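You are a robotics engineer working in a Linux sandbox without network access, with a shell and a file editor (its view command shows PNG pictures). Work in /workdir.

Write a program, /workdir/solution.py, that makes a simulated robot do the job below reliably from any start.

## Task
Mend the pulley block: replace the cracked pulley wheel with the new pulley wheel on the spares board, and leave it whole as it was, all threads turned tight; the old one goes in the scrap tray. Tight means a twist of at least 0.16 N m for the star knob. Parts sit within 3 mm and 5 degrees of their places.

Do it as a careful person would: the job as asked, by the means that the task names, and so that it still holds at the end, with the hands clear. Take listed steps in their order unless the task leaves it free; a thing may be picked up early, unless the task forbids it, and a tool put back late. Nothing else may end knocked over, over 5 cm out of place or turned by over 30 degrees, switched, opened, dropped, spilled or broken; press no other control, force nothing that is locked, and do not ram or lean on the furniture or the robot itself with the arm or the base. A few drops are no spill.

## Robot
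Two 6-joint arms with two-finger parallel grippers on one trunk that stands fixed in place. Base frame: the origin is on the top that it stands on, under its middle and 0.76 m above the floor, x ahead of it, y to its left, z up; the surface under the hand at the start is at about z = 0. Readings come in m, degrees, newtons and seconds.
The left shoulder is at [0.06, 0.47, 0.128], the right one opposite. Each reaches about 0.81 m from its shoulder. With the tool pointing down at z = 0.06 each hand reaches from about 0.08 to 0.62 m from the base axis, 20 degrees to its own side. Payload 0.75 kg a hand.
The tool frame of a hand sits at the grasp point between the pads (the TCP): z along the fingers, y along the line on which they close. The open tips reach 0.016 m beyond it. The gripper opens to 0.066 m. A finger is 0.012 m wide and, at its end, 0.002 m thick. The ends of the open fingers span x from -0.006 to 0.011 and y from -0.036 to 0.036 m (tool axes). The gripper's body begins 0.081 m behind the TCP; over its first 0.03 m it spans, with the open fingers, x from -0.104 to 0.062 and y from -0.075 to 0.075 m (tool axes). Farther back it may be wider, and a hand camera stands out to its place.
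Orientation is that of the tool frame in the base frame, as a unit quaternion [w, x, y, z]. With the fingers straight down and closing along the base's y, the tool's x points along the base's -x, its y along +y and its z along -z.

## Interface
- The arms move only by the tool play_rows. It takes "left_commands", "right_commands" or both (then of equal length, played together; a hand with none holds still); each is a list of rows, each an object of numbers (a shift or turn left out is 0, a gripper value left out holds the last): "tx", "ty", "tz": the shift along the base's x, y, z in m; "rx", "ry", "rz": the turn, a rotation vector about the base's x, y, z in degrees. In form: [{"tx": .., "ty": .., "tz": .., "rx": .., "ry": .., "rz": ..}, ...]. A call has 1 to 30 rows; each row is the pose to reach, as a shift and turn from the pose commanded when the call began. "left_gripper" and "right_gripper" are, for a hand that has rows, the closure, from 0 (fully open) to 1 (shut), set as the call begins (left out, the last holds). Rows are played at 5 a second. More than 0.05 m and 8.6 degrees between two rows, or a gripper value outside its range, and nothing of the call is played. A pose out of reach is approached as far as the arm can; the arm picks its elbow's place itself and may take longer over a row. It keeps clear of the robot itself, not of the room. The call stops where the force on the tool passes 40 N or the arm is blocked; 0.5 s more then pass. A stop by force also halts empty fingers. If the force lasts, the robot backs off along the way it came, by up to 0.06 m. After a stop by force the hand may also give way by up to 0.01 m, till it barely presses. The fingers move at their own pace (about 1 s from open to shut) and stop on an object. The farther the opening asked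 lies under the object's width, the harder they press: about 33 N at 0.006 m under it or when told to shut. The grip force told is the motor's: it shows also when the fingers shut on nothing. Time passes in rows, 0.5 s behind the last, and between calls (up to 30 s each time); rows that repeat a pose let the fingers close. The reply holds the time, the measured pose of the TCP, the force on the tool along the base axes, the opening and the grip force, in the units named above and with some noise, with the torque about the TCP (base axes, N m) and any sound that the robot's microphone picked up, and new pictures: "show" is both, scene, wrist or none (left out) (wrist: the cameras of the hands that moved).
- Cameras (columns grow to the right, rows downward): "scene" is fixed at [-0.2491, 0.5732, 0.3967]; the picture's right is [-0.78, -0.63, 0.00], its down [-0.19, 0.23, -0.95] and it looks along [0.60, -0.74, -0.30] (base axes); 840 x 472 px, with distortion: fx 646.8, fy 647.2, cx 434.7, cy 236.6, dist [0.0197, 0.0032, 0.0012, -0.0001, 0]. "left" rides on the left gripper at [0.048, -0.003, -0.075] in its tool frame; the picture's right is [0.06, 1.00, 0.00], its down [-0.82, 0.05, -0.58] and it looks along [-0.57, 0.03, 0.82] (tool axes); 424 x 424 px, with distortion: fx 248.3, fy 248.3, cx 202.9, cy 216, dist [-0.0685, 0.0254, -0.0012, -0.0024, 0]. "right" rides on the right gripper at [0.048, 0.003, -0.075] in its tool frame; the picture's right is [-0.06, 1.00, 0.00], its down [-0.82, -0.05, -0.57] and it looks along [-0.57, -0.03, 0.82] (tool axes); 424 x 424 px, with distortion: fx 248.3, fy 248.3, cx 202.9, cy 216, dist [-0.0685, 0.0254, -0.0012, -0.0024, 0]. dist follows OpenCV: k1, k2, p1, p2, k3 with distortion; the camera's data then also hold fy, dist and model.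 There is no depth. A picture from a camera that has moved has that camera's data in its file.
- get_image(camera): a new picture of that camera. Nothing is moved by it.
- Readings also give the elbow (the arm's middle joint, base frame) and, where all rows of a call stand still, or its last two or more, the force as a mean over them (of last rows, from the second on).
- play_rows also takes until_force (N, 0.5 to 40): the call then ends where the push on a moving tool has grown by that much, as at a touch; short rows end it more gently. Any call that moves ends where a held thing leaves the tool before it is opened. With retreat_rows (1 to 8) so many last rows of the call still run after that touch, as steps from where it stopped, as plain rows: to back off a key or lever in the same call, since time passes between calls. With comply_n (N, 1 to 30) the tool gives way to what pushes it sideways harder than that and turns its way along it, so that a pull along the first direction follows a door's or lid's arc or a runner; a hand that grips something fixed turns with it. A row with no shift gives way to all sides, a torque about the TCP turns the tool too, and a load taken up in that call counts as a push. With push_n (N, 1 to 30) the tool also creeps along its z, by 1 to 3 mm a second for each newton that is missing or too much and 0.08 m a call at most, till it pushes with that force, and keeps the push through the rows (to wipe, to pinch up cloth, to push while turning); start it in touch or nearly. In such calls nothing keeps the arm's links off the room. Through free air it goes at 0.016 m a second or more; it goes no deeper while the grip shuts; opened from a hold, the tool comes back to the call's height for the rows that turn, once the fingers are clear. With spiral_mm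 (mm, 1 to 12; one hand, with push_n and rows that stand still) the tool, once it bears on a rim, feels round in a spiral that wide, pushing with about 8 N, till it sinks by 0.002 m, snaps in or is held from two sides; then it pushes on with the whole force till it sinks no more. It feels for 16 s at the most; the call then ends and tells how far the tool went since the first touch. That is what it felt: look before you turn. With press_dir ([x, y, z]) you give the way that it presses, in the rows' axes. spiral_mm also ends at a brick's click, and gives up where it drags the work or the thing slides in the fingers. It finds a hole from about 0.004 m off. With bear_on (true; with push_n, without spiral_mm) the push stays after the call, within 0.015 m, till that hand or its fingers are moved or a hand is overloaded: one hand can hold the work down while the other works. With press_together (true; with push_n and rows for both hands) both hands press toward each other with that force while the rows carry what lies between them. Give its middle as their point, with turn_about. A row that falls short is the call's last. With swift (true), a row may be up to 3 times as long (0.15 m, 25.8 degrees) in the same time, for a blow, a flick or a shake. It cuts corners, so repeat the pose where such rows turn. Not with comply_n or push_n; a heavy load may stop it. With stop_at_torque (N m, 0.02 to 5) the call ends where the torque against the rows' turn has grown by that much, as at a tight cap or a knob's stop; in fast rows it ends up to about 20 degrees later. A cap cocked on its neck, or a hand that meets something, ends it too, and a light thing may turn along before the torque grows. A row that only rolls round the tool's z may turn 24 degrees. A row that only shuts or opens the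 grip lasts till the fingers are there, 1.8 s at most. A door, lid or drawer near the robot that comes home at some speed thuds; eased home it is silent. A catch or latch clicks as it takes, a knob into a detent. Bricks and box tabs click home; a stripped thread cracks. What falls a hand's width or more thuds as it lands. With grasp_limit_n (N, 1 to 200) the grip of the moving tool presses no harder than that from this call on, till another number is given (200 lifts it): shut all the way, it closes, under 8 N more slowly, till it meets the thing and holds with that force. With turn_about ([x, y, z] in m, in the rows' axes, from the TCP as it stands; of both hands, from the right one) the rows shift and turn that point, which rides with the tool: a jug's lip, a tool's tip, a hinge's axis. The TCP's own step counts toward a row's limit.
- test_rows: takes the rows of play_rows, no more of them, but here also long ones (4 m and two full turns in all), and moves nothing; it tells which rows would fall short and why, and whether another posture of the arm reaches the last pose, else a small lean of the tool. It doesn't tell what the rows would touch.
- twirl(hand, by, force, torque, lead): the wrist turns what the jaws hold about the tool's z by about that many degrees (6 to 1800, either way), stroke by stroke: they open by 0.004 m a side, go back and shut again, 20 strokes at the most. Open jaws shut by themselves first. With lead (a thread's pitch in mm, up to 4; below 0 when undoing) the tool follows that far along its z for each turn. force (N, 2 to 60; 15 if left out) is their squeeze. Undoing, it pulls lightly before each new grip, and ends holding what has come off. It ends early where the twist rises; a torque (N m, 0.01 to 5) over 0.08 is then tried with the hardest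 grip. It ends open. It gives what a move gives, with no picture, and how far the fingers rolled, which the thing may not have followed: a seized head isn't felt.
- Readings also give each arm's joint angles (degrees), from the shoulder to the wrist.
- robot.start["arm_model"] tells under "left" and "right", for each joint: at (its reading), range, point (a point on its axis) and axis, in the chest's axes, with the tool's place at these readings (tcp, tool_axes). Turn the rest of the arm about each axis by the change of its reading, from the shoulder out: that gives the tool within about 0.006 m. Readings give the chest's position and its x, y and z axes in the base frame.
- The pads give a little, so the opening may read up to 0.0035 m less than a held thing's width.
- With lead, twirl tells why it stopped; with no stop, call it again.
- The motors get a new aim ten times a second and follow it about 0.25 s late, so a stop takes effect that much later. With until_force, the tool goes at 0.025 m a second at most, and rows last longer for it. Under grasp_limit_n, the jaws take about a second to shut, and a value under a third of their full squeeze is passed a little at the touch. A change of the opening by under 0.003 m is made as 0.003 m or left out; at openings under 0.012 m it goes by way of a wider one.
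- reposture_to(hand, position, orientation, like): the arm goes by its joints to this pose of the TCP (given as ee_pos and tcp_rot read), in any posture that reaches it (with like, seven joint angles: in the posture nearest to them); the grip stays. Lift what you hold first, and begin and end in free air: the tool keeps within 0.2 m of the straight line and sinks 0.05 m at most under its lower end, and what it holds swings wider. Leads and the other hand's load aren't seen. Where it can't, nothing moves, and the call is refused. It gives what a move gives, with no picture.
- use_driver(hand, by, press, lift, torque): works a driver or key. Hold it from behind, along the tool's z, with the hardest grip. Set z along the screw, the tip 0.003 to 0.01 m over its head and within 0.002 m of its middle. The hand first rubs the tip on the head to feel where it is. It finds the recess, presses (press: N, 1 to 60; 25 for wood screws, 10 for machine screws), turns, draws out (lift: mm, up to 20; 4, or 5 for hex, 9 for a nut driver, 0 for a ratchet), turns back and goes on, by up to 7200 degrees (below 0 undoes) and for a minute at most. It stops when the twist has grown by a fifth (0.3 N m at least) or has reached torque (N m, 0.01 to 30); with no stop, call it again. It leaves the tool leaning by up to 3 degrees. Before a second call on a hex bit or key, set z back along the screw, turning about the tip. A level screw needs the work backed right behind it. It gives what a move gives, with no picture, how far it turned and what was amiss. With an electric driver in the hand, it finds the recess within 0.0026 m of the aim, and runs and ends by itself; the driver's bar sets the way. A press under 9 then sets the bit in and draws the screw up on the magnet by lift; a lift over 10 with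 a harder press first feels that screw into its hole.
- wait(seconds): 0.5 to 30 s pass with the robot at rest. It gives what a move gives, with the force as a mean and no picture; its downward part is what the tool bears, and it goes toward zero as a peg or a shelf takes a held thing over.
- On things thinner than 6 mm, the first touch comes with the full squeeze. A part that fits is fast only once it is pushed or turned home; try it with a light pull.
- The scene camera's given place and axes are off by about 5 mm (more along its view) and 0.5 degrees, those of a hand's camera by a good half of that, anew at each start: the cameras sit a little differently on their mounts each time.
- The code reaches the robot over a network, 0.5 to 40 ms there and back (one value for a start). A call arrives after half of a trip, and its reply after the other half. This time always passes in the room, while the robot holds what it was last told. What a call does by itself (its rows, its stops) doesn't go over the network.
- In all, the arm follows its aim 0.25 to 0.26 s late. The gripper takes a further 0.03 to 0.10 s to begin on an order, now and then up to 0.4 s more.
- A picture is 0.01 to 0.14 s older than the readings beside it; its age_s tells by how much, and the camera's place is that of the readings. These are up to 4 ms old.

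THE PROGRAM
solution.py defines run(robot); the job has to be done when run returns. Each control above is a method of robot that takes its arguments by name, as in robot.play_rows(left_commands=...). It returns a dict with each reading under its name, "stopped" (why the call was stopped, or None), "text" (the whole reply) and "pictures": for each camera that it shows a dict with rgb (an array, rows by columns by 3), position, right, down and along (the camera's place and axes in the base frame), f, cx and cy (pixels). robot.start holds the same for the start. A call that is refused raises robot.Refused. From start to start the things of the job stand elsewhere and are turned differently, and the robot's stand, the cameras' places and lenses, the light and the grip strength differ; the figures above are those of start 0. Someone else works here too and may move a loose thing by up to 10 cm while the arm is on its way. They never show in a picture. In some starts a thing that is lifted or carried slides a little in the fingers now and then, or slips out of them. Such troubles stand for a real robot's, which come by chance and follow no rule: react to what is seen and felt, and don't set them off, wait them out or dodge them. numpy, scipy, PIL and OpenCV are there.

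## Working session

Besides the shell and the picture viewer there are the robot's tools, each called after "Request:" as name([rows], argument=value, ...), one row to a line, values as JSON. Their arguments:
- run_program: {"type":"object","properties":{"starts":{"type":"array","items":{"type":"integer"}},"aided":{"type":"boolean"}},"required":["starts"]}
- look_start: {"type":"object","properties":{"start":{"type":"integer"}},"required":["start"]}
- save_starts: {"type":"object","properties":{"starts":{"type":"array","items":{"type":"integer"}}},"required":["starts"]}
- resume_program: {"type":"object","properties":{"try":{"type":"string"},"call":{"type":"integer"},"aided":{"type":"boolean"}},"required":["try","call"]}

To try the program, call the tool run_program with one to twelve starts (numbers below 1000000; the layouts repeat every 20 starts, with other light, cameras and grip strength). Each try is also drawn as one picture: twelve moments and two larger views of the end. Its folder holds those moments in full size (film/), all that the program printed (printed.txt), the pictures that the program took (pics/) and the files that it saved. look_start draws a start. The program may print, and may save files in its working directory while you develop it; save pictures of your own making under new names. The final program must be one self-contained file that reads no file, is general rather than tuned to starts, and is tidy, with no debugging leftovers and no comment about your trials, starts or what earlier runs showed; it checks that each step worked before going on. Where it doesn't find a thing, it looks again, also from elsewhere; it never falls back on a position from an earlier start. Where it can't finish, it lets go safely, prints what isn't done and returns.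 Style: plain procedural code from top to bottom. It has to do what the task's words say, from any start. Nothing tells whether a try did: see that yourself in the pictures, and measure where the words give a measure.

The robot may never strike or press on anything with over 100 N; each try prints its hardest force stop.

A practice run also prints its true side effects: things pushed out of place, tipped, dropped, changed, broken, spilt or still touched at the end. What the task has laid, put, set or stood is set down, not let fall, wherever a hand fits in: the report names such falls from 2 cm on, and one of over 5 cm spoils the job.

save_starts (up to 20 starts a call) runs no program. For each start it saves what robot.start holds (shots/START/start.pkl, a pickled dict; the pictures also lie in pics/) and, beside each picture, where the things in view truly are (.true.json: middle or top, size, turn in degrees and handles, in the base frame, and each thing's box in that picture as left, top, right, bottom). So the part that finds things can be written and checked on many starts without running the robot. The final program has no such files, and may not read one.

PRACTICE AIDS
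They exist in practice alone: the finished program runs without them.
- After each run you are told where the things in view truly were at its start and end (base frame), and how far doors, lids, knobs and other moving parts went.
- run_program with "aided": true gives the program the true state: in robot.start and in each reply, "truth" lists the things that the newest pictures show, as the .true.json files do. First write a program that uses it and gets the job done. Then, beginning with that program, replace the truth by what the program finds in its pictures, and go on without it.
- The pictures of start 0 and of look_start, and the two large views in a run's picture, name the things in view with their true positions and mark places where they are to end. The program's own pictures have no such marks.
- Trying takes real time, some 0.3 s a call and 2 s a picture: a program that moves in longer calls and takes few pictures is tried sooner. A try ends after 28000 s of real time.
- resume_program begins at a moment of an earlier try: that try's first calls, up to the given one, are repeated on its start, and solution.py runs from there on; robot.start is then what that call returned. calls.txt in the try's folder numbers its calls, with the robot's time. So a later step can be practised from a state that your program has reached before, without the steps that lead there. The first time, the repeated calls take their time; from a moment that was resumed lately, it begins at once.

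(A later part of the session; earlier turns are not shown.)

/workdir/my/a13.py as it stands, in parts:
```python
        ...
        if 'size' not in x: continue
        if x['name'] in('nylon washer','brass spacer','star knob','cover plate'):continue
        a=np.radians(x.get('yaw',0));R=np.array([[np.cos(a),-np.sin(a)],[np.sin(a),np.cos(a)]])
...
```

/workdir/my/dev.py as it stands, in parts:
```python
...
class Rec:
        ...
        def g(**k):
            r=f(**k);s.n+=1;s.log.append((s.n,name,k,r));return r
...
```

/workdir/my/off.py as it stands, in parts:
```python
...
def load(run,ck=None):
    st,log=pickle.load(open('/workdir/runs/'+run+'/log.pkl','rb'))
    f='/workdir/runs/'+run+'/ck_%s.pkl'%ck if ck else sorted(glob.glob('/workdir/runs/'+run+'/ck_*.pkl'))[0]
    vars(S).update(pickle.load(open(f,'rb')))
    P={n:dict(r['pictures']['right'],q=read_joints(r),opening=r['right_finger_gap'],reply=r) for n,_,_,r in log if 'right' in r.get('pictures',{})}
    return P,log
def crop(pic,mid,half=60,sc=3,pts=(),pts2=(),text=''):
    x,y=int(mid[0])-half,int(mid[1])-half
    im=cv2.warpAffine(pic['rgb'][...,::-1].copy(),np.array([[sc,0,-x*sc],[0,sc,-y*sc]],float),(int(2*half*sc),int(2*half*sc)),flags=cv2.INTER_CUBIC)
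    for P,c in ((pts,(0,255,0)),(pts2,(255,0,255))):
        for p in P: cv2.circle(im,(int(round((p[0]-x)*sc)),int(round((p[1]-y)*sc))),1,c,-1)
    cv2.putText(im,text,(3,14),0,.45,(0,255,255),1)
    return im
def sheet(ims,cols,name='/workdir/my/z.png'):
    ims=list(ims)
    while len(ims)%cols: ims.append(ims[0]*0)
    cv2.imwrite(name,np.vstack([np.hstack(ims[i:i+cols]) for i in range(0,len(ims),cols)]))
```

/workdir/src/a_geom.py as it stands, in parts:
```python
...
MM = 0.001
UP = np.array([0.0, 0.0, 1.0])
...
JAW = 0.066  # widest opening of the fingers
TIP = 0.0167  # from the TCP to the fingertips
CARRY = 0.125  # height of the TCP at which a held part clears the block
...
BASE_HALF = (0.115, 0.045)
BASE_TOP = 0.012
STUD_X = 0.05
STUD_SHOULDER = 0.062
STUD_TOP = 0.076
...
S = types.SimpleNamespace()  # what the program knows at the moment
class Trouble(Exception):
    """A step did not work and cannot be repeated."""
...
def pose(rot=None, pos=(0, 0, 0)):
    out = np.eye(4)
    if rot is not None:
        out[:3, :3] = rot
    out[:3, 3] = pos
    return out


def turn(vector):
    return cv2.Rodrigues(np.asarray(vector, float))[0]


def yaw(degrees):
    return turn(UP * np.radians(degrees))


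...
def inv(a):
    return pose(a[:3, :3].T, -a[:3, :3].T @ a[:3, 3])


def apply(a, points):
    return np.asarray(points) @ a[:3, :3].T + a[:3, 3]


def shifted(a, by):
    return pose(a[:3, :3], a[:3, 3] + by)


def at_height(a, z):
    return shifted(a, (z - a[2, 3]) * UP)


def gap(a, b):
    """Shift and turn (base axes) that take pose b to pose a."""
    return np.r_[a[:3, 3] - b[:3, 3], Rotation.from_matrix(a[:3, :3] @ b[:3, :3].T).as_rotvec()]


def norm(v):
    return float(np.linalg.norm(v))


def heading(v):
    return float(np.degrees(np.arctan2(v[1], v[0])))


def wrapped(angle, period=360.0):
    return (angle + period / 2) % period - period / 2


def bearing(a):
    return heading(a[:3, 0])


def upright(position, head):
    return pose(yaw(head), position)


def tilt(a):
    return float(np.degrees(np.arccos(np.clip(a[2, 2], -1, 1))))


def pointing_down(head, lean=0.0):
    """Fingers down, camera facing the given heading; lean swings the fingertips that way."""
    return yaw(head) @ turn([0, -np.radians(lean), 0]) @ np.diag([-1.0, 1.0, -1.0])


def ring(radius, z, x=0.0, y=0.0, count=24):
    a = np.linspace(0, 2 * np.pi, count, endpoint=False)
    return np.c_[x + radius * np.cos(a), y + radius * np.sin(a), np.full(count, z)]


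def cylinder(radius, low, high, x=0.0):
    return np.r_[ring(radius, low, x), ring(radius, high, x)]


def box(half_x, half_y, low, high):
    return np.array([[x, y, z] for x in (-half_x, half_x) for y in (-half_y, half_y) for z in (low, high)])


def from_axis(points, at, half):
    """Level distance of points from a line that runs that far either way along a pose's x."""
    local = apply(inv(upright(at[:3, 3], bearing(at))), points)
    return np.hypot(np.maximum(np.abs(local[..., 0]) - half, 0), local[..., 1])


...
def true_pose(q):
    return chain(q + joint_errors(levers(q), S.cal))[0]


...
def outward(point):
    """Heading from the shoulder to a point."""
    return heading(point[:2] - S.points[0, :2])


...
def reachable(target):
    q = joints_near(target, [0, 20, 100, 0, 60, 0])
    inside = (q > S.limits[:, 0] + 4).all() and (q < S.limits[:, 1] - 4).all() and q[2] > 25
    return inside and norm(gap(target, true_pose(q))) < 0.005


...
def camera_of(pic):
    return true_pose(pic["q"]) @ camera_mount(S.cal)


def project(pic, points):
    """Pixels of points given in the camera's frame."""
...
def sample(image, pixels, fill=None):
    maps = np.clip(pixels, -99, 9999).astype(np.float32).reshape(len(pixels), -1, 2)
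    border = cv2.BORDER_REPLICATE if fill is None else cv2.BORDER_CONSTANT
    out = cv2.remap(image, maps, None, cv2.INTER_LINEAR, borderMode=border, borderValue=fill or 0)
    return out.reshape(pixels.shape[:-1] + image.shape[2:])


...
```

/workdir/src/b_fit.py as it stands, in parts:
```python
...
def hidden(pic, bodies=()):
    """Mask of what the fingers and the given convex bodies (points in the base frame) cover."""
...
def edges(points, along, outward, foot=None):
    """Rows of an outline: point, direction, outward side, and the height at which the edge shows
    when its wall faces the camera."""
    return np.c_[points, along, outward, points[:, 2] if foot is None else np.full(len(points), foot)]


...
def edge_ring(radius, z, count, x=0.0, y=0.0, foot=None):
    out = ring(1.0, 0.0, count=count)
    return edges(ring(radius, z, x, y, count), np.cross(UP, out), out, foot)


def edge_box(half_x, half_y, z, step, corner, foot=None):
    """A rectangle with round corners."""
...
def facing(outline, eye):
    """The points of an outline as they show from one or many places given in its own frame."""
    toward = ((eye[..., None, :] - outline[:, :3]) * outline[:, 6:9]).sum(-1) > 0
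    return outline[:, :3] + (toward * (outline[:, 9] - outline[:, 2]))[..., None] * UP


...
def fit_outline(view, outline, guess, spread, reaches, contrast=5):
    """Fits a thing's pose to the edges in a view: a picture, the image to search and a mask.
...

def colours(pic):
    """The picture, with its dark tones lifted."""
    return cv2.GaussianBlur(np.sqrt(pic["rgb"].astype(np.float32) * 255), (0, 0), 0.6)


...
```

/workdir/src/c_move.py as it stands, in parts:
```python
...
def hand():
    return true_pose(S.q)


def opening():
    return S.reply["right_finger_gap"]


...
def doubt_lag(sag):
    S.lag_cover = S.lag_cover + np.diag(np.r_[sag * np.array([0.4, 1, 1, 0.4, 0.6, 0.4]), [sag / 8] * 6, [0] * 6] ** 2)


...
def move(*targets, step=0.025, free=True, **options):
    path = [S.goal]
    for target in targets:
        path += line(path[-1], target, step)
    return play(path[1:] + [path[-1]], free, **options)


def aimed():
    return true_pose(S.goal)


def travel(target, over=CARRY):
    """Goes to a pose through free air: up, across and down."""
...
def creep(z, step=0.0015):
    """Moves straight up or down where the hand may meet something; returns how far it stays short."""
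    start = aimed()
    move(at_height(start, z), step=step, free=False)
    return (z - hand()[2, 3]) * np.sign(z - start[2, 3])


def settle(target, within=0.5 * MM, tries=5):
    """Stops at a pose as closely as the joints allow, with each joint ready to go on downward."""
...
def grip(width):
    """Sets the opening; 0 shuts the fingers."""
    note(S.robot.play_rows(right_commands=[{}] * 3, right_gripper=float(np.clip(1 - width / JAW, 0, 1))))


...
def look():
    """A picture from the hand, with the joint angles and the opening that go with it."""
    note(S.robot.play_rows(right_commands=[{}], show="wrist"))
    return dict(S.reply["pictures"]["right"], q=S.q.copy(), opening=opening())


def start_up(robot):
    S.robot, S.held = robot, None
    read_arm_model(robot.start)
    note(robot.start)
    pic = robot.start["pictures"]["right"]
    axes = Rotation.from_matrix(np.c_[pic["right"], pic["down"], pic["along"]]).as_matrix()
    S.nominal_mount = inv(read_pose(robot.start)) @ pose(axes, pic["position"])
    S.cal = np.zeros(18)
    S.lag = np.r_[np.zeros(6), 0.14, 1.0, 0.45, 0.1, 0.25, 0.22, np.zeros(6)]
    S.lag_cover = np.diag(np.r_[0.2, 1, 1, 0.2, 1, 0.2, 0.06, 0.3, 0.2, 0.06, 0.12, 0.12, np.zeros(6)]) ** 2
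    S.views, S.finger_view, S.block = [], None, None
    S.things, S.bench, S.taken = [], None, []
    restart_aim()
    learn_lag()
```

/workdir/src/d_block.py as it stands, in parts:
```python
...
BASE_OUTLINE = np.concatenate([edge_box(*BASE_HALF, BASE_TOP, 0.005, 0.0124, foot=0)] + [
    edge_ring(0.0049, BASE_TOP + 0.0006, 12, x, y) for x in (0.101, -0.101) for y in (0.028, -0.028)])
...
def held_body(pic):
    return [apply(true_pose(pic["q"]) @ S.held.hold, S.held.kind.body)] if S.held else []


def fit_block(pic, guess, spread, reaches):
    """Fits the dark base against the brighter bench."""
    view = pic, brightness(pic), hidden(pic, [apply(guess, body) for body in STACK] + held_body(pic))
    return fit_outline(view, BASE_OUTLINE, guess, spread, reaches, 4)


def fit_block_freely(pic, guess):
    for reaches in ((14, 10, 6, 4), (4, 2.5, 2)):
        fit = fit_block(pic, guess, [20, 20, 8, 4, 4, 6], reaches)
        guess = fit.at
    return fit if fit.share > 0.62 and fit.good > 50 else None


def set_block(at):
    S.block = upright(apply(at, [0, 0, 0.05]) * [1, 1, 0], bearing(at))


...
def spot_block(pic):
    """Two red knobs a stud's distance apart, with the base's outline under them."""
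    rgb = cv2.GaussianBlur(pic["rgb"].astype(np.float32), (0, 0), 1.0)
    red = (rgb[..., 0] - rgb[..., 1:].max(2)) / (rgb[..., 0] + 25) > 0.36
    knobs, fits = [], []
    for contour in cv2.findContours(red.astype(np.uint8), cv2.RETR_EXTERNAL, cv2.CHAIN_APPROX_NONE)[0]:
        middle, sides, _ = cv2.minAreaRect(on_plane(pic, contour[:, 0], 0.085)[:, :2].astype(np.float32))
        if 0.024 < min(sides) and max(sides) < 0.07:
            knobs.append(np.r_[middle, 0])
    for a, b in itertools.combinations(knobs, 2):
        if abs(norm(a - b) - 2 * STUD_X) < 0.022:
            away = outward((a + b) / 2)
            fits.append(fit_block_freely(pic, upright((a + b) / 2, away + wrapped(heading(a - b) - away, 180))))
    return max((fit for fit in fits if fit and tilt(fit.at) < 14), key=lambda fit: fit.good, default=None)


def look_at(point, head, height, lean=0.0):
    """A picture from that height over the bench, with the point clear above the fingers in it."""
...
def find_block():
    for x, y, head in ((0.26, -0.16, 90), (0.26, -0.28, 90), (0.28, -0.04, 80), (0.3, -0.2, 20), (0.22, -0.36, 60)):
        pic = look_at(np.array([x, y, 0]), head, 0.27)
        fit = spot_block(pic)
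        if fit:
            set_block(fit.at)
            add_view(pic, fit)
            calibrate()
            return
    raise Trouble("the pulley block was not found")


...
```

```bash
cd /workdir && sed -i 's/^TIP = 0.0167/TIP = 0.0173/' src/a_geom.py && cat > src/e_parts.py <<'E'


# ---------------------------------------------------------------- the parts and how they are found

def knob_outline():
    out = ring(1.0, 0.0, count=60)
    angle = 6 * np.arctan2(out[:, 1], out[:, 0])[:, None]
    radius = 0.0182 - 0.00173 * np.cos(angle)
    along = np.cross(UP, out) * radius + out * 0.0104 * np.sin(angle)
    along /= np.linalg.norm(along, axis=1)[:, None]
    return np.r_[edges(out * radius + 0.0235 * UP, along, np.cross(along, UP), 0.0135), edge_ring(0.00405, 0.0255, 16)]


def kind_of(name, outline, face, tint, width, height, half=0.0, period=0, pad=0.003, step=0.0015):
    """face: points on the top. tint: their least and most green and blue to red, with the bench's as 1.
    half: how much farther it reaches along x than across. period: the turn after which it looks the same
    (0 if round). pad: where it lies along the tool's x when held. step: the grid on which it is sought."""
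    body = box(half + width / 2, width / 2, 0, height) if half else cylinder(width / 2 + MM, 0, height)
    return types.SimpleNamespace(name=name, outline=outline, face=face, tint=np.array(tint), width=width,
                                 height=height, half=half, period=period, pad=pad, step=step, body=body)


GREY, GOLD, RED, TAN = (0.9, 1.7, 1.18, 2.8), (0.6, 1.15, 0, 0.66), (0, 0.62, 0, 1), (0.8, 1.25, 0.5, 1.2)
WHEEL_OUTLINE = np.r_[edge_ring(0.029, 0.0198, 36, foot=0.001), edge_ring(0.029, 0.0198, 20),
                      edge_ring(0.011, 0.0208, 24), edge_ring(0.0083, 0.0208, 20)]
KNOB = kind_of("star knob", knob_outline(), ring(0.011, 0.025, count=8), RED, 0.0392, 0.0255, period=60, pad=0)
WASHER = kind_of("washer", np.r_[edge_ring(0.0118, 0.008, 28, foot=0), edge_ring(0.0118, 0.008, 16),
                                 edge_ring(0.0054, 0.008, 16)], ring(0.0087, 0.008, count=8), GREY, 0.0238, 0.008)
SPACER = kind_of("spacer", np.r_[edge_ring(0.0099, 0.0086, 36, foot=0.0004), edge_ring(0.0056, 0.009, 16)],
                 ring(0.0078, 0.009, count=8), GOLD, 0.0199, 0.009)
PLATE = kind_of("cover plate", np.r_[edge_box(0.0803, 0.0172, 0.008, 0.005, 0.002), edge_ring(0.0057, 0.008, 16, STUD_X),
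                                     edge_ring(0.0057, 0.008, 16, -STUD_X)],
                ring(1.0, 1.0, count=8) * [0.04, 0.011, 0.008], GREY, 0.0348, 0.008, 0.063, 180, step=0.002)
OLD_WHEEL = kind_of("cracked wheel", WHEEL_OUTLINE, ring(0.024, 0.02, count=8), TAN, 0.0572, 0.02)
NEW_WHEEL = kind_of("new wheel", WHEEL_OUTLINE, ring(0.024, 0.02, count=8), GREY, 0.0572, 0.02)
TRAY = kind_of("scrap tray", edge_box(0.065, 0.065, 0.032, 0.007, 0.01, foot=0), ring(0.035, 0.004, count=8), GOLD,
               0.13, 0.032, period=90, step=0.004)
BASE = kind_of("pulley block", BASE_OUTLINE, box(0.093, 0.015, BASE_TOP, BASE_TOP), GREY, 0.09, BASE_TOP, 0.07, 180,
               step=0.003)
TRAY_FLOOR = 0.004


def new_thing(kind, seat=None, at=None):
    """seat: its place on the block. at: where it was last seen off the block."""
    thing = types.SimpleNamespace(kind=kind, seat=seat, at=at, fitted=at is None, hold=None)
    S.things.append(thing)
    return thing


def place_of(thing):
    return S.block @ thing.seat if thing.fitted else thing.at


def tint_of(rgb):
    return (rgb[..., 1:] + 3) / (rgb[..., :1] + 3)


def has_tint(kind, rgb):
    tint = tint_of(rgb) / tint_of(S.bench)
    return ((tint >= kind.tint[::2]) & (tint <= kind.tint[1::2])).all(-1)


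def view_for(thing, pic, at):
    """The picture prepared for a search, with the fingers, what they hold and a stud through the thing masked."""
    top = at[2, 3] + thing.kind.height
    bodies = [] if thing is S.held else held_body(pic)
    if BASE_TOP < at[2, 3] and top < STUD_TOP:
        bodies += [apply(S.block, cylinder(0.0052, top, STUD_TOP, x)) for x in (STUD_X, -STUD_X)]
    return pic, colours(pic), hidden(pic, bodies)


def scan(kind, view, around, reach, turns, step):
    """The poses on a level grid round a given one where the picture looks most like the kind."""
    pic, image, mask = view
    rgb = smooth(pic)
    camera = camera_of(pic)
    line = np.arange(-int(reach / step), int(reach / step) + 1) * step
    grid = around[:3, 3] + np.stack(np.meshgrid(line, line, [0]), -1).reshape(-1, 3)
    outline = kind.outline[::1 + len(kind.outline) // 70]
    found = []
    for rot in turns:
        pixels = project(pic, apply(inv(camera), grid[:, None] + kind.face @ rot.T))
        clear = sample(mask, pixels, fill=1) == 0
        places = grid[(has_tint(kind, sample(rgb, pixels)) & clear).sum(1) >= np.maximum(2, 0.6 * clear.sum(1))]
        if len(places):
            points = facing(outline, (camera[:3, 3] - places) @ rot)
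            inner, outer = [project(pic, apply(inv(camera), places[:, None] + (points + side * outline[:, 6:9]) @ rot.T))
                            for side in (-0.6 * step, 0.6 * step)]
            clear = (sample(mask, inner, fill=1) == 0) & (sample(mask, outer, fill=1) == 0)
            change = np.linalg.norm(sample(image, outer) - sample(image, inner), axis=-1)
            score = (change / (change + 25) * clear).sum(1) / np.maximum(clear.sum(1), 0.6 * len(outline))
            found += [(score[i], pose(rot, places[i])) for i in np.argsort(-score)[:60]]
    peaks = []
    for _, at in sorted(found, key=lambda item: -item[0]):
        if len(peaks) < 4 and all(norm(at[:3, 3] - other[:3, 3]) > 2.5 * step for other in peaks):
            peaks.append(at)
    return peaks


def turns_of(kind, around, swing, tilts=(0,)):
    """The orientations in which to try a kind: turned either way by up to swing, and tilted."""
    stride = np.degrees(1.6 * kind.step / (kind.half + kind.width / 2))
    count = int(np.ceil(min(swing, kind.period / 2) / stride))
    leans = [np.radians(angle) * axis for angle in tilts for axis in ring(1.0, 0.0, count=8 if angle else 1)]
    return [around[:3, :3] @ turn(lean) @ yaw(k * stride) for lean in leans for k in range(-count, count + 1)]


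def refine(kind, view, guess):
    """Fits a kind as lying at the guess's height and tilt, unless it fits clearly better otherwise."""
    spin_spread = 6 if kind.period else 0.01
    fit = fit_outline(view, kind.outline, guess, [2, 2, 0.4, 0.3, 0.3, spin_spread], (4, 3, 2, 2))
    if fit.share < 0.9:
        loose = fit_outline(view, kind.outline, guess, [4, 4, 6, 10, 10, spin_spread], (6, 5, 4, 3, 2, 2))
        if loose.good > 1.15 * fit.good + 2:
            return loose
    return fit


def is_another(thing, at):
    """Whether a place is known to be that of some other part."""
    others = [other for other in S.things if other not in (thing, S.held) and other.kind is not TRAY]
    return any(norm(place_of(other)[:3, 3] - at[:3, 3]) < 0.007 for other in others)


def find(thing, pic, around, reach, swing=12, step=None, least=0.66):
    """The pose of a thing within reach of a given one, or None if the picture doesn't show it."""
    kind = thing.kind
    view = view_for(thing, pic, around)
    best = None
    for tilts in ((0,), (8, 16)):
        turns = turns_of(kind, around, min(swing, 4) if tilts[0] else swing, tilts)
        for guess in scan(kind, view, around, reach, turns, step or kind.step):
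            fit = refine(kind, view, guess)
            if fit.share > least and fit.good > 0.3 * len(kind.outline) and not is_another(thing, fit.at):
                best = fit if best is None or fit.good > 1.05 * best.good else best
        if reach > 0.05 or (best and best.share > 0.8):
            break
    return best.at if best else None


def look_closely(thing, around):
    head = bearing(around) if thing.kind is PLATE else bearing(S.block)
    head = bearing(S.block) + wrapped(head - bearing(S.block), 180)
    pic = look_at(around[:3, 3], head, 0.2 if thing.kind.half or thing.kind is TRAY else CARRY + 0.01)
    return find(thing, pic, around, 0.02, 30 if thing.kind is KNOB else 12)


def search(thing, near):
    """Seeks a thing from high up, first round a given point and then all over the bench."""
    spots = [np.array([x, y, 0]) for x in (0.14, 0.3) for y in (-0.6, -0.45, -0.3, -0.15, 0, 0.12) if x > 0.2 or -0.4 < y < -0.1]
    first = np.r_[min(near[0], 0.33), near[1], 0]
    views = [(first, 90), (first, 30)] + [(spot, 90) for spot in sorted(spots, key=lambda p: norm(p - first))]
    for point, head in views:
        pic = look_at(point, head, 0.25)
        S.pics.append(pic)
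        for z in (0.0, 0.01):
            rough = find(thing, pic, pose(None, point + z * UP), 0.2, 180, 1.6 * thing.kind.step, 0.5)
            at = None if rough is None else look_closely(thing, rough)
            if at is not None:
                return at
    raise Trouble("the %s was not found" % thing.kind.name)


def locate(thing):
    """Finds a loose thing where it was last seen, or wherever it has got to."""
    at = look_closely(thing, thing.at)
    thing.at = search(thing, thing.at[:3, 3]) if at is None else at


def track_block(pic, spread):
    """Follows small moves of the block, which stands loose on the bench."""
    reaches = (10, 7, 5, 3, 2) if spread > 2 else (4, 3, 2)
    fit = fit_block(pic, S.block, [spread, spread, 0.5, 0.2, 0.2, spread / 2], reaches)
    if fit.share > 0.75 and fit.good > (60 if spread > 2 else 20):
        set_block(fit.at)
        return True
    return False


def sight_block():
    """Measures the block's place anew, and seeks it if it has been moved."""
    for x, y, head, height in ((-0.05, 0, 0, 0.16), (-0.04, 0.07, 0, 0.2), (-0.04, -0.04, 30, 0.24), (0, 0.1, -40, 0.22)):
        travel(S.block @ pose(pointing_down(head), [x, y, height]))
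        pic = look()
        if track_block(pic, 8):
            return pic
        view = pic, colours(pic), hidden(pic, held_body(pic))
        for guess in scan(BASE, view, S.block, 0.12, turns_of(BASE, S.block, 30), BASE.step):
            fit = fit_block_freely(pic, guess)
            if fit and fit.share > 0.75:
                set_block(fit.at)
                break
    raise Trouble("the pulley block was lost from sight")


def cracked_side(pics):
    """The stud whose wheel is the pale, worn one: its rim shows on both sides of the cover plate."""
    shades = []
    for x in (-STUD_X, STUD_X):
        rim = apply(S.block, [[x + a, y, 0.041] for a in (-0.008, 0, 0.008) for y in (-0.024, 0.024)])
        seen = []
        for pic in pics:
            pixels = project(pic, apply(inv(camera_of(pic)), rim[:, None]))
            seen += list(has_tint(OLD_WHEEL, sample(smooth(pic), pixels))[sample(hidden(pic), pixels, fill=1) == 0])
        shades.append(np.mean(seen))
    if abs(shades[0] - shades[1]) < 0.15:
        raise Trouble("the cracked wheel could not be told from the sound one")
    return -STUD_X if shades[0] > shades[1] else STUD_X
E
cat > src/f_bench.py <<'E'


# ---------------------------------------------------------------- room on the bench

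CELL = 0.005
CELLS = np.stack(np.meshgrid(np.arange(-0.1, 0.6, CELL), np.arange(-0.7, 0.2, CELL), [0], indexing="ij"), -1)[:, :, 0]


def bench_seen(pic):
    """The colour of each cell of the bench in a picture, and which cells it shows."""
    points = apply(inv(camera_of(pic)), CELLS)
    pixels = project(pic, points)
    shown = (sample(hidden(pic), pixels, fill=1) == 0) & (points[..., 2] > 0.6 * np.linalg.norm(points, axis=-1))
    return sample(smooth(pic), pixels), shown


def learn_bench_colour(pics):
    band = np.abs(from_axis(CELLS, S.block, BASE.half) - 0.09) < 0.02
    S.bench = np.median(np.concatenate([rgb[shown & band] for rgb, shown in map(bench_seen, pics)]), axis=0)


def map_bench(pics, wheel):
    """How far each cell lies from anything that is not bare bench, the block aside."""
    bare = np.zeros(CELLS.shape[:2], int)
    for rgb, shown in map(bench_seen, pics):
        alike = (np.abs(np.log(tint_of(rgb) / tint_of(S.bench))) < [0.09, 0.22]).all(-1)
        bare += shown & alike & (rgb[..., 0] > 0.35 * S.bench[0])
    bare = (bare > 0) | (from_axis(CELLS, S.block, BASE.half) < 0.085)
    bare = cv2.medianBlur(bare.astype(np.uint8), 5)
    bare[from_axis(CELLS, wheel.at, 0) < 0.1] = 0  # the spares board is as wooden as the bench
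    bare[[0, -1]] = 0
    bare[:, [0, -1]] = 0
    S.room = cv2.distanceTransform(bare, cv2.DIST_L2, 5) * CELL


def clearance(points, but):
    """Level distance of points from the block's base and from all loose things but one."""
    rest = [thing for thing in S.things if thing is not but and not thing.fitted]
    gaps = [from_axis(points, thing.at, thing.kind.half) - thing.kind.width * (0.7 if thing.kind is TRAY else 0.5)
            for thing in rest]
    gaps += [from_axis(points, at, 0) - 0.03 for at in S.taken]
    return np.min(gaps + [from_axis(points, S.block, BASE.half + 0.015) - BASE_HALF[1]], axis=0)


def free_spot(part):
    """A place near the block where a part can lie and be taken again, well away from other things."""
    kind, axis = part.kind, S.block[:3, 0]
    reach = np.linalg.norm(CELLS[..., :2] - S.points[0, :2], axis=-1)
    apart, room = np.inf, np.inf
    for along in np.linspace(-kind.half, kind.half, 5 if kind.half else 1):
        apart = np.minimum(apart, clearance(CELLS + along * axis, part))
        room = np.minimum(room, sample(S.room, (CELLS + along * axis - CELLS[0, 0])[..., 1::-1] / CELL, fill=0))
    from_studs = from_axis(CELLS, S.block, 0.08)
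    allowed = (apart > kind.width / 2 + 0.026) & (room > kind.width / 2 + 0.015) & (from_studs > 0.1)
    allowed &= (reach > 0.2) & (reach < 0.52) & (np.linalg.norm(CELLS, axis=-1) > 0.16)
    cost = from_axis(CELLS, S.block, 0.03) + 3 * np.maximum(0.09 - room, 0) + np.maximum(CELLS[..., 0] - 0.28, 0)
    if not allowed.any():
        raise Trouble("there is no room on the bench for the %s" % kind.name)
    return upright(CELLS[allowed][cost[allowed].argmin()], bearing(S.block))
E
cat > src/g_handle.py <<'E'


# ---------------------------------------------------------------- taking and putting

def grasp_pose(part, at, head, lean=0.0):
    """The hand's pose with the part between the pads and the fingertips just over what it lies on."""
    rot = pointing_down(head, lean)
    middle = apply(at, part.kind.height / 2 * UP)
    tips = max(at[2, 3], 0) + 0.002 + 0.005 * abs(rot[2, 0])
    depth = (middle[2] - tips) / -rot[2, 2]
    return pose(rot, middle - rot @ [part.kind.pad, 0, TIP - depth])


def grasp_heading(part, wanted):
    """The heading nearest to the wanted one at which the part can be gripped with room for the fingers."""
    at, period = place_of(part), part.kind.period
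    nearest = wanted + wrapped(bearing(at) - wanted, period) if period else wanted
    if part.fitted:
        return nearest
    heads = [nearest + k * (period or 30) for k in (0, 1, -1, 2, -2, 3) if abs(k * (period or 30)) <= 90]
    fingers = np.array([[0, side * (part.kind.width / 2 + 0.01), 0] for side in (1, -1)])
    return max(heads, key=lambda head: min(0.012, clearance(apply(upright(at[:3, 3], head), fingers), part).min()))


def grips(part):
    return -0.0055 < opening() - part.kind.width < 0.003


def hold(part, at):
    """Notes that the part, which was at that pose, is now in the hand."""
    facing_hand = heading(-hand()[:3, 0]) - bearing(at)
    at = at @ pose(yaw(facing_hand - (wrapped(facing_hand, part.kind.period) if part.kind.period else 0)))
    part.hold = inv(hand()) @ at
    part.hold[1, 3] = -(part.hold[:3, :3] @ (part.kind.height / 2 * UP))[1]
    S.held, part.fitted, part.at = part, False, at


def check_hold(part):
    """Measures how the part sits in the fingers. Returns the picture."""
    pic = look()
    at = find(part, pic, hand() @ part.hold, 0.008, 6, least=0.6)
    if at is not None:
        part.hold = inv(hand()) @ at
    return pic


def wiggle_to(z):
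    """Presses or pulls toward a height, circling a little wherever the part catches on the stud."""
    down = z < hand()[2, 3]
    for radius in (0, 0.001, 0.002):
        middle = at_height(aimed(), z)
        if radius:
            move(*[shifted(middle, offset) for offset in ring(radius, 0, count=6)], middle, free=False)
        else:
            creep(z)
        if (hand()[2, 3] - z) * (1 if down else -1) < 0.003:
            return True
    return False


def try_to_take(part, head, lean):
    kind = part.kind
    at = place_of(part)
    target = grasp_pose(part, at, head, lean)
    over = shifted(target, (kind.height + 0.003) * UP)
    grip(kind.width + (0.007 if part.fitted and kind is WASHER else 0.016))
    travel(at_height(over, max(over[2, 3] + 0.012, STUD_TOP + TIP + 0.004 if part.fitted else 0)))
    pic = look()
    if part.fitted:
        if not track_block(pic, 1):
            return False
        at = place_of(part)
    else:
        at = find(part, pic, at, 0.01)
        if at is None:
            return False
        part.at = at
    if kind.period:
        head += wrapped(bearing(at) - head, kind.period)
    target = grasp_pose(part, at, head, lean)
    settle(shifted(target, (kind.height + 0.003) * UP))
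    if creep(target[2, 3], 0.002) < kind.height / 2:
        grip(0)
        if grips(part):
            clear = STUD_TOP + 0.008 - at[2, 3] if part.fitted else 0.012
            hold(part, at)
            if wiggle_to(hand()[2, 3] + clear):
                return True
            raise Trouble("the %s is stuck" % kind.name)
        grip(kind.width + 0.014)
    creep(over[2, 3], 0.004)
    return False


def take(part, head=None, lean=0.0):
    """Takes a part off its stud or from where it lies."""
    for attempt in range(6):
        if part.fitted:
            sight_block()
        else:
            locate(part)
        wanted = (bearing(S.block) if head is None else head) + (0, 0, 35, -35, 70, -70)[attempt]
        if try_to_take(part, grasp_heading(part, wanted), lean):
            doubt_lag(0.3)
            check_hold(part)
            return
    raise Trouble("the %s could not be gripped" % part.kind.name)


def let_go(part):
    part.at, S.held = hand() @ part.hold, None
    grip(opening() + 0.009)
    creep(hand()[2, 3] + part.kind.height + 0.004, 0.004)
    doubt_lag(0.3)


def lower(part, target, floor):
    """Lowers a held part onto a surface at that height and lets go, unless it meets something higher."""
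    lowest = min(apply(target @ part.hold, part.kind.body)[:, 2].min(), apply(target, [0, 0, TIP])[2])
    z = target[2, 3] + floor - lowest
    travel(at_height(target, z + 0.014))
    if creep(z - 0.0015, 0.002) > 0.007:
        creep(z + 0.03, 0.004)
        return False
    let_go(part)
    return True


def park(part):
    """Sets the held part down on the bench."""
    for _ in range(3):
        spot = free_spot(part)
        travel(at_height(spot @ inv(part.hold), 0.07))
        check_hold(part)
        if lower(part, spot @ inv(part.hold), 0):
            part.at = upright(part.at[:3, 3] * [1, 1, 0], bearing(part.at))
            return locate(part)
        S.taken.append(spot)
    raise Trouble("the %s could not be set down" % part.kind.name)


def held_squarely(part):
    x, _, z = part.hold[:3, 3]
    off_pad = abs(x - part.kind.pad) > (0.0012 if part.kind is KNOB else 0.004)
    return tilt(part.hold) > 180 - (3 if part.kind is KNOB else 7) and not off_pad and abs(z - TIP) < 0.007


def take_squarely(part, head=None, lean=0.0):
    """Takes a part, and takes it anew from the flat bench if it sits askew in the fingers."""
    take(part, head, lean)
    for _ in range(3):
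        if not held_squarely(part):
            park(part)
            take(part)


def line_up(part, head, miss):
    """Brings the held part over its stud, as the pictures show both."""
    def over_stud(height):
        return upright(apply(S.block, np.r_[part.seat[:2, 3] + miss, STUD_TOP + height]), bearing(S.block) + head) @ inv(part.hold)

    travel(over_stud(0.012))
    if not track_block(check_hold(part), 1):
        sight_block()
        travel(over_stud(0.012))
        check_hold(part)
    return over_stud(0.004)


def fit_on(part):
    """Slides the held part down its stud, or the plate down both, and lets go of it on its seat."""
    for miss in ([0, 0], [0, 0], [0.0015, 0], [-0.0015, 0], [0, 0.0015], [0, -0.0015]):
        target = line_up(part, 0, np.array(miss))
        settle(target)
        lead = target[2, 3] - STUD_TOP - 0.004
        seat = part.seat[2, 3]
        stages = [foot for foot in (STUD_TOP - 0.006, STUD_SHOULDER - 0.006) if foot > seat] + [seat - 0.0012]
        if all(wiggle_to(foot + lead) for foot in stages):
            let_go(part)
            part.fitted = True
            return
        wiggle_to(target[2, 3] + 0.004)
        sight_block()
    raise Trouble("the %s did not go onto its stud" % part.kind.name)


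def over_tray(tray, height, lean):
    """The hand's pose over the tray's nearer half."""
    head = outward(tray.at[:3, 3])
    return pose(pointing_down(head, lean), tray.at[:3, 3] * [1, 1, 0] - 0.015 * yaw(head)[:, 0] + height * UP)


def lean_for(tray):
    return next((lean for lean in range(0, 45, 5) if reachable(over_tray(tray, CARRY, lean))), 45)


def scrap(part, tray):
    """Lays the held wheel in the tray."""
    for _ in range(4):
        travel(over_tray(tray, CARRY, lean_for(tray)))
        at = find(tray, check_hold(part), tray.at, 0.02, least=0.55)
        if at is None:
            locate(tray)
            continue
        tray.at = at
        target = over_tray(tray, 0.03, lean_for(tray))
        target = shifted(target, (target[:3, 3] - (target @ part.hold)[:3, 3]) * [1, 1, 0])
        if lower(part, target, TRAY_FLOOR):
            part.at = pose(None, part.at[:3, 3] * [1, 1, 0] + TRAY_FLOOR * UP)
            locate(part)
            if np.abs(apply(inv(tray.at), part.at[:3, 3])[:2]).max() < 0.04:
                return
            take(part)
    raise Trouble("the cracked wheel did not get into the tray")
E
python3 - <<'E'
s=open('/workdir/src/b_fit.py').read()
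s=s.replace('''def colours(pic):''','''def smooth(pic):
    return cv2.GaussianBlur(pic["rgb"].astype(np.float32), (0, 0), 0.9)


def colours(pic):''')
open('/workdir/src/b_fit.py','w').write(s)
s=open('/workdir/src/d_block.py').read()
s=s.replace('''    rgb = cv2.GaussianBlur(pic["rgb"].astype(np.float32), (0, 0), 1.0)
''','''    rgb = smooth(pic)
''')
open('/workdir/src/d_block.py','w').write(s)
s=open('/workdir/src/c_move.py').read()
s=s.replace("S.things, S.bench, S.taken = [], None, []","S.things, S.pics, S.taken = [], [], []")
open('/workdir/src/c_move.py','w').write(s)
E
cat > my/a24.py <<'E'
exec(open('/workdir/my/off.py').read())
import time
P8,_=load('008_start2');P,log=load('009_start2','washers');S.held=None;S.things=[];S.taken=[]
S.cal,S.block=pickle.load(open('my/cal2.pkl','rb'))
pics=[P8[n] for n in range(9,30,2)];learn_bench_colour(pics);print(S.bench,cracked_side(pics))
w=new_thing(NEW_WHEEL,at=pose(None,[.299,-.332,0]));map_bench(pics+[P8[3]],w)
cv2.imwrite('my/z2.png',cv2.resize((S.room*2000).clip(0,255).astype('u1'),None,fx=3,fy=3))
S.things=[];print(track_block(P[188],8))
B=lambda x,y,z:S.block@pose(None,[x,y,z])
ims=[]
def test(kind,n,at,reach=.02,**k):
    t=new_thing(kind,at=at);S.things=[t];pic=P[n] if n in P else P8[n];t0=time.time();r=find(t,pic,at,reach,**k)
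    if r is None: print(kind.name,n,'NONE %.2fs'%(time.time()-t0));r=at
    else:
        f=refine(kind,view_for(t,pic,r),r);g=gap(inv(at)@r,np.eye(4));px=project(pic,apply(inv(camera_of(pic))@r,kind.face[:,None]));c=np.median(tint_of(sample(smooth(pic),px)[:,0]),0)/tint_of(S.bench)
        print(kind.name,n,f.good,round(f.share,2),g[:3]*1000,np.degrees(g[3:]),'tint',c,'%.2fs'%(time.time()-t0))
    seen=inv(camera_of(pic))@r;px=project(pic,apply(seen,facing(kind.outline,inv(seen)[:3,3])));h=min(200,max(30,np.ptp(px,axis=0).max()*.6))
    ims.append(cv2.resize(crop(pic,px.mean(0),int(h),150/int(h),px,text=str(n)),(300,300)))
Hd=lambda n,z,x=-.003:true_pose(P[n]['q'])@pose(np.diag([-1.,1,-1]),[x,0,z])
for n in (240,457): test(WASHER,n,B(-.05,-.111,0))
for n in (232,474): test(WASHER,n,Hd(n,.0173),.008)
for n in (216,218,482): test(WASHER,n,B(-.05,0,.058),.008)
for n in (323,395): test(SPACER,n,B(-.005,-.111,0))
for n in (315,410): test(SPACER,n,Hd(n,.0173),.008)
for n in (301,418): test(SPACER,n,B(-.05,0,.041),.008)
for n in (349,363): test(OLD_WHEEL,n,B(-.1,.11,0))
for n in (341,380): test(OLD_WHEEL,n,Hd(n,.0155),.008)
for n in (423,425): test(PLATE,n,B(0,-.19,0))
for n in (285,442): test(PLATE,n,Hd(n,.0155),.008)
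test(KNOB,240,B(-.1,-.11,0),swing=30);test(KNOB,98,true_pose(P8[98]['q'])@pose(np.diag([-1.,1,-1]),[0,0,.0225]),.008,swing=30)
test(TRAY,17,upright([.205,.132,0],-101));test(TRAY,3,upright([.205,.032,0],0),.2,swing=180,step=.0064,least=.5)
test(NEW_WHEEL,3,upright([.26,-.2,.01],0),.2,swing=180,step=.0024,least=.5)
test(SPACER,351,B(0,-.05,0),.2,swing=180,step=.0024,least=.5);test(WASHER,351,B(0,-.05,0),.2,swing=180,step=.0024,least=.5);test(PLATE,351,B(0,-.1,0),.2,swing=180,step=.0032,least=.5);test(KNOB,351,B(0,-.1,0),.2,swing=180,step=.0024,least=.5)
sheet(ims,6)
E
python3 my/a24.py
```

```text
[164.73 139.48 104.77] -0.05
True
washer 240 51 0.85 [-0.29  0.46  0.01] [ 0.   -0.01  0.  ] tint [1.13 1.38] 0.10s
washer 457 50 0.83 [-0.43  0.22  1.02] [-0.1  -2.64 -0.01] tint [1.13 1.38] 0.20s
washer 232 36 0.72 [ 0.32 -0.49  0.05] [-5.63 -5.62 -0.  ] tint [1.13 1.4 ] 0.19s
washer 474 34 0.68 [-0.18  0.06  1.12] [-1.39 -3.15  0.  ] tint [1.14 1.42] 0.23s
washer 216 41 0.87 [-0.62  0.18  2.42] [-0.37 -1.71  0.  ] tint [1.14 1.41] 0.11s
washer 218 44 0.9 [-0.77  0.25  2.29] [-2.3  -1.06 -0.  ] tint [1.14 1.42] 0.11s
washer 482 38 0.86 [0.13 0.41 2.61] [-0.78 -2.2   0.  ] tint [1.14 1.41] 0.11s
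spacer 323 48 0.92 [-0.13 -0.27  0.01] [ 0.01 -0.02  0.  ] tint [0.85 0.36] 0.05s
spacer 395 48 0.92 [-0.1  -0.33  0.01] [-0.01 -0.03 -0.  ] tint [0.86 0.33] 0.09s
spacer 315 34 0.81 [ 1.02  0.23 -0.56] [ 2.15 -1.96 -0.41] tint [0.87 0.31] 0.21s
spacer 410 NONE 0.17s
spacer 301 27 0.79 [-0.41 -0.44  0.05] [-11.33 -11.33  -0.  ] tint [0.88 0.47] 0.15s
spacer 418 27 0.77 [ 0.3  -0.33 -0.74] [-11.34 -11.33  -0.  ] tint [0.86 0.49] 0.17s
cracked wheel 349 93 0.93 [ 1.16  1.94 -2.42] [ 0.2  -1.09 -0.  ] tint [1.01 0.92] 0.11s
cracked wheel 363 80 0.8 [ 0.29  1.8  -0.02] [ 0.01 -0.08  0.  ] tint [1.01 0.91] 0.12s
cracked wheel 341 74 0.86 [1.16 0.09 0.09] [-0.1  -0.16 -0.  ] tint [1.02 0.92] 0.11s
cracked wheel 380 83 0.97 [-0.16  0.16 -0.93] [-0.05 -0.02 -0.  ] tint [1.01 0.92] 0.10s
cover plate 423 101 1.0 [0.48 0.52 0.06] [-0.01 -0.11  0.3 ] tint [1.17 1.48] 0.14s
cover plate 425 83 0.86 [ 0.33  0.6  -0.01] [-0.   -0.27  0.13] tint [1.13 1.44] 0.16s
cover plate 285 74 0.86 [-0.16  0.18  0.35] [-0.01 -0.39  0.29] tint [1.13 1.44] 0.13s
cover plate 442 74 0.83 [-0.88 -0.03 -0.5 ] [ 0.01 -0.04  0.29] tint [1.13 1.43] 0.13s
star knob 240 76 1.0 [-0.99 -1.39 -0.04] [ -0.     0.03 -34.34] tint [0.49 0.58] 0.11s
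star knob 98 55 0.93 [-0.46 -0.36  0.87] [  0.05  -0.1  -32.7 ] tint [0.44 0.54] 0.11s
scrap tray 17 61 0.78 [-2.72  1.9  -0.26] [-0.01 -0.37 -0.18] tint [0.9  0.36] 0.26s
scrap tray 3 51 0.61 [  0.94 119.3   -3.18] [ -2.21 -12.12  -9.92] tint [0.9  0.35] 0.22s
new wheel 3 NONE 0.17s
spacer 351 45 0.87 [ -5.17 -61.73   0.03] [-0.02 -0.    0.  ] tint [0.87 0.42] 0.13s
washer 351 60 1.0 [-50.52 -60.93   0.04] [-0.01  0.   -0.  ] tint [1.12 1.36] 0.15s
cover plate 351 87 0.97 [  0.18 -90.13  -0.04] [ 0.02 -0.05  0.2 ] tint [1.15 1.48] 3.35s
star knob 351 65 0.86 [ 98.47 -15.38  -0.1 ] [ -0.01   0.01 -15.7 ] tint [0.46 0.54] 0.36s
```

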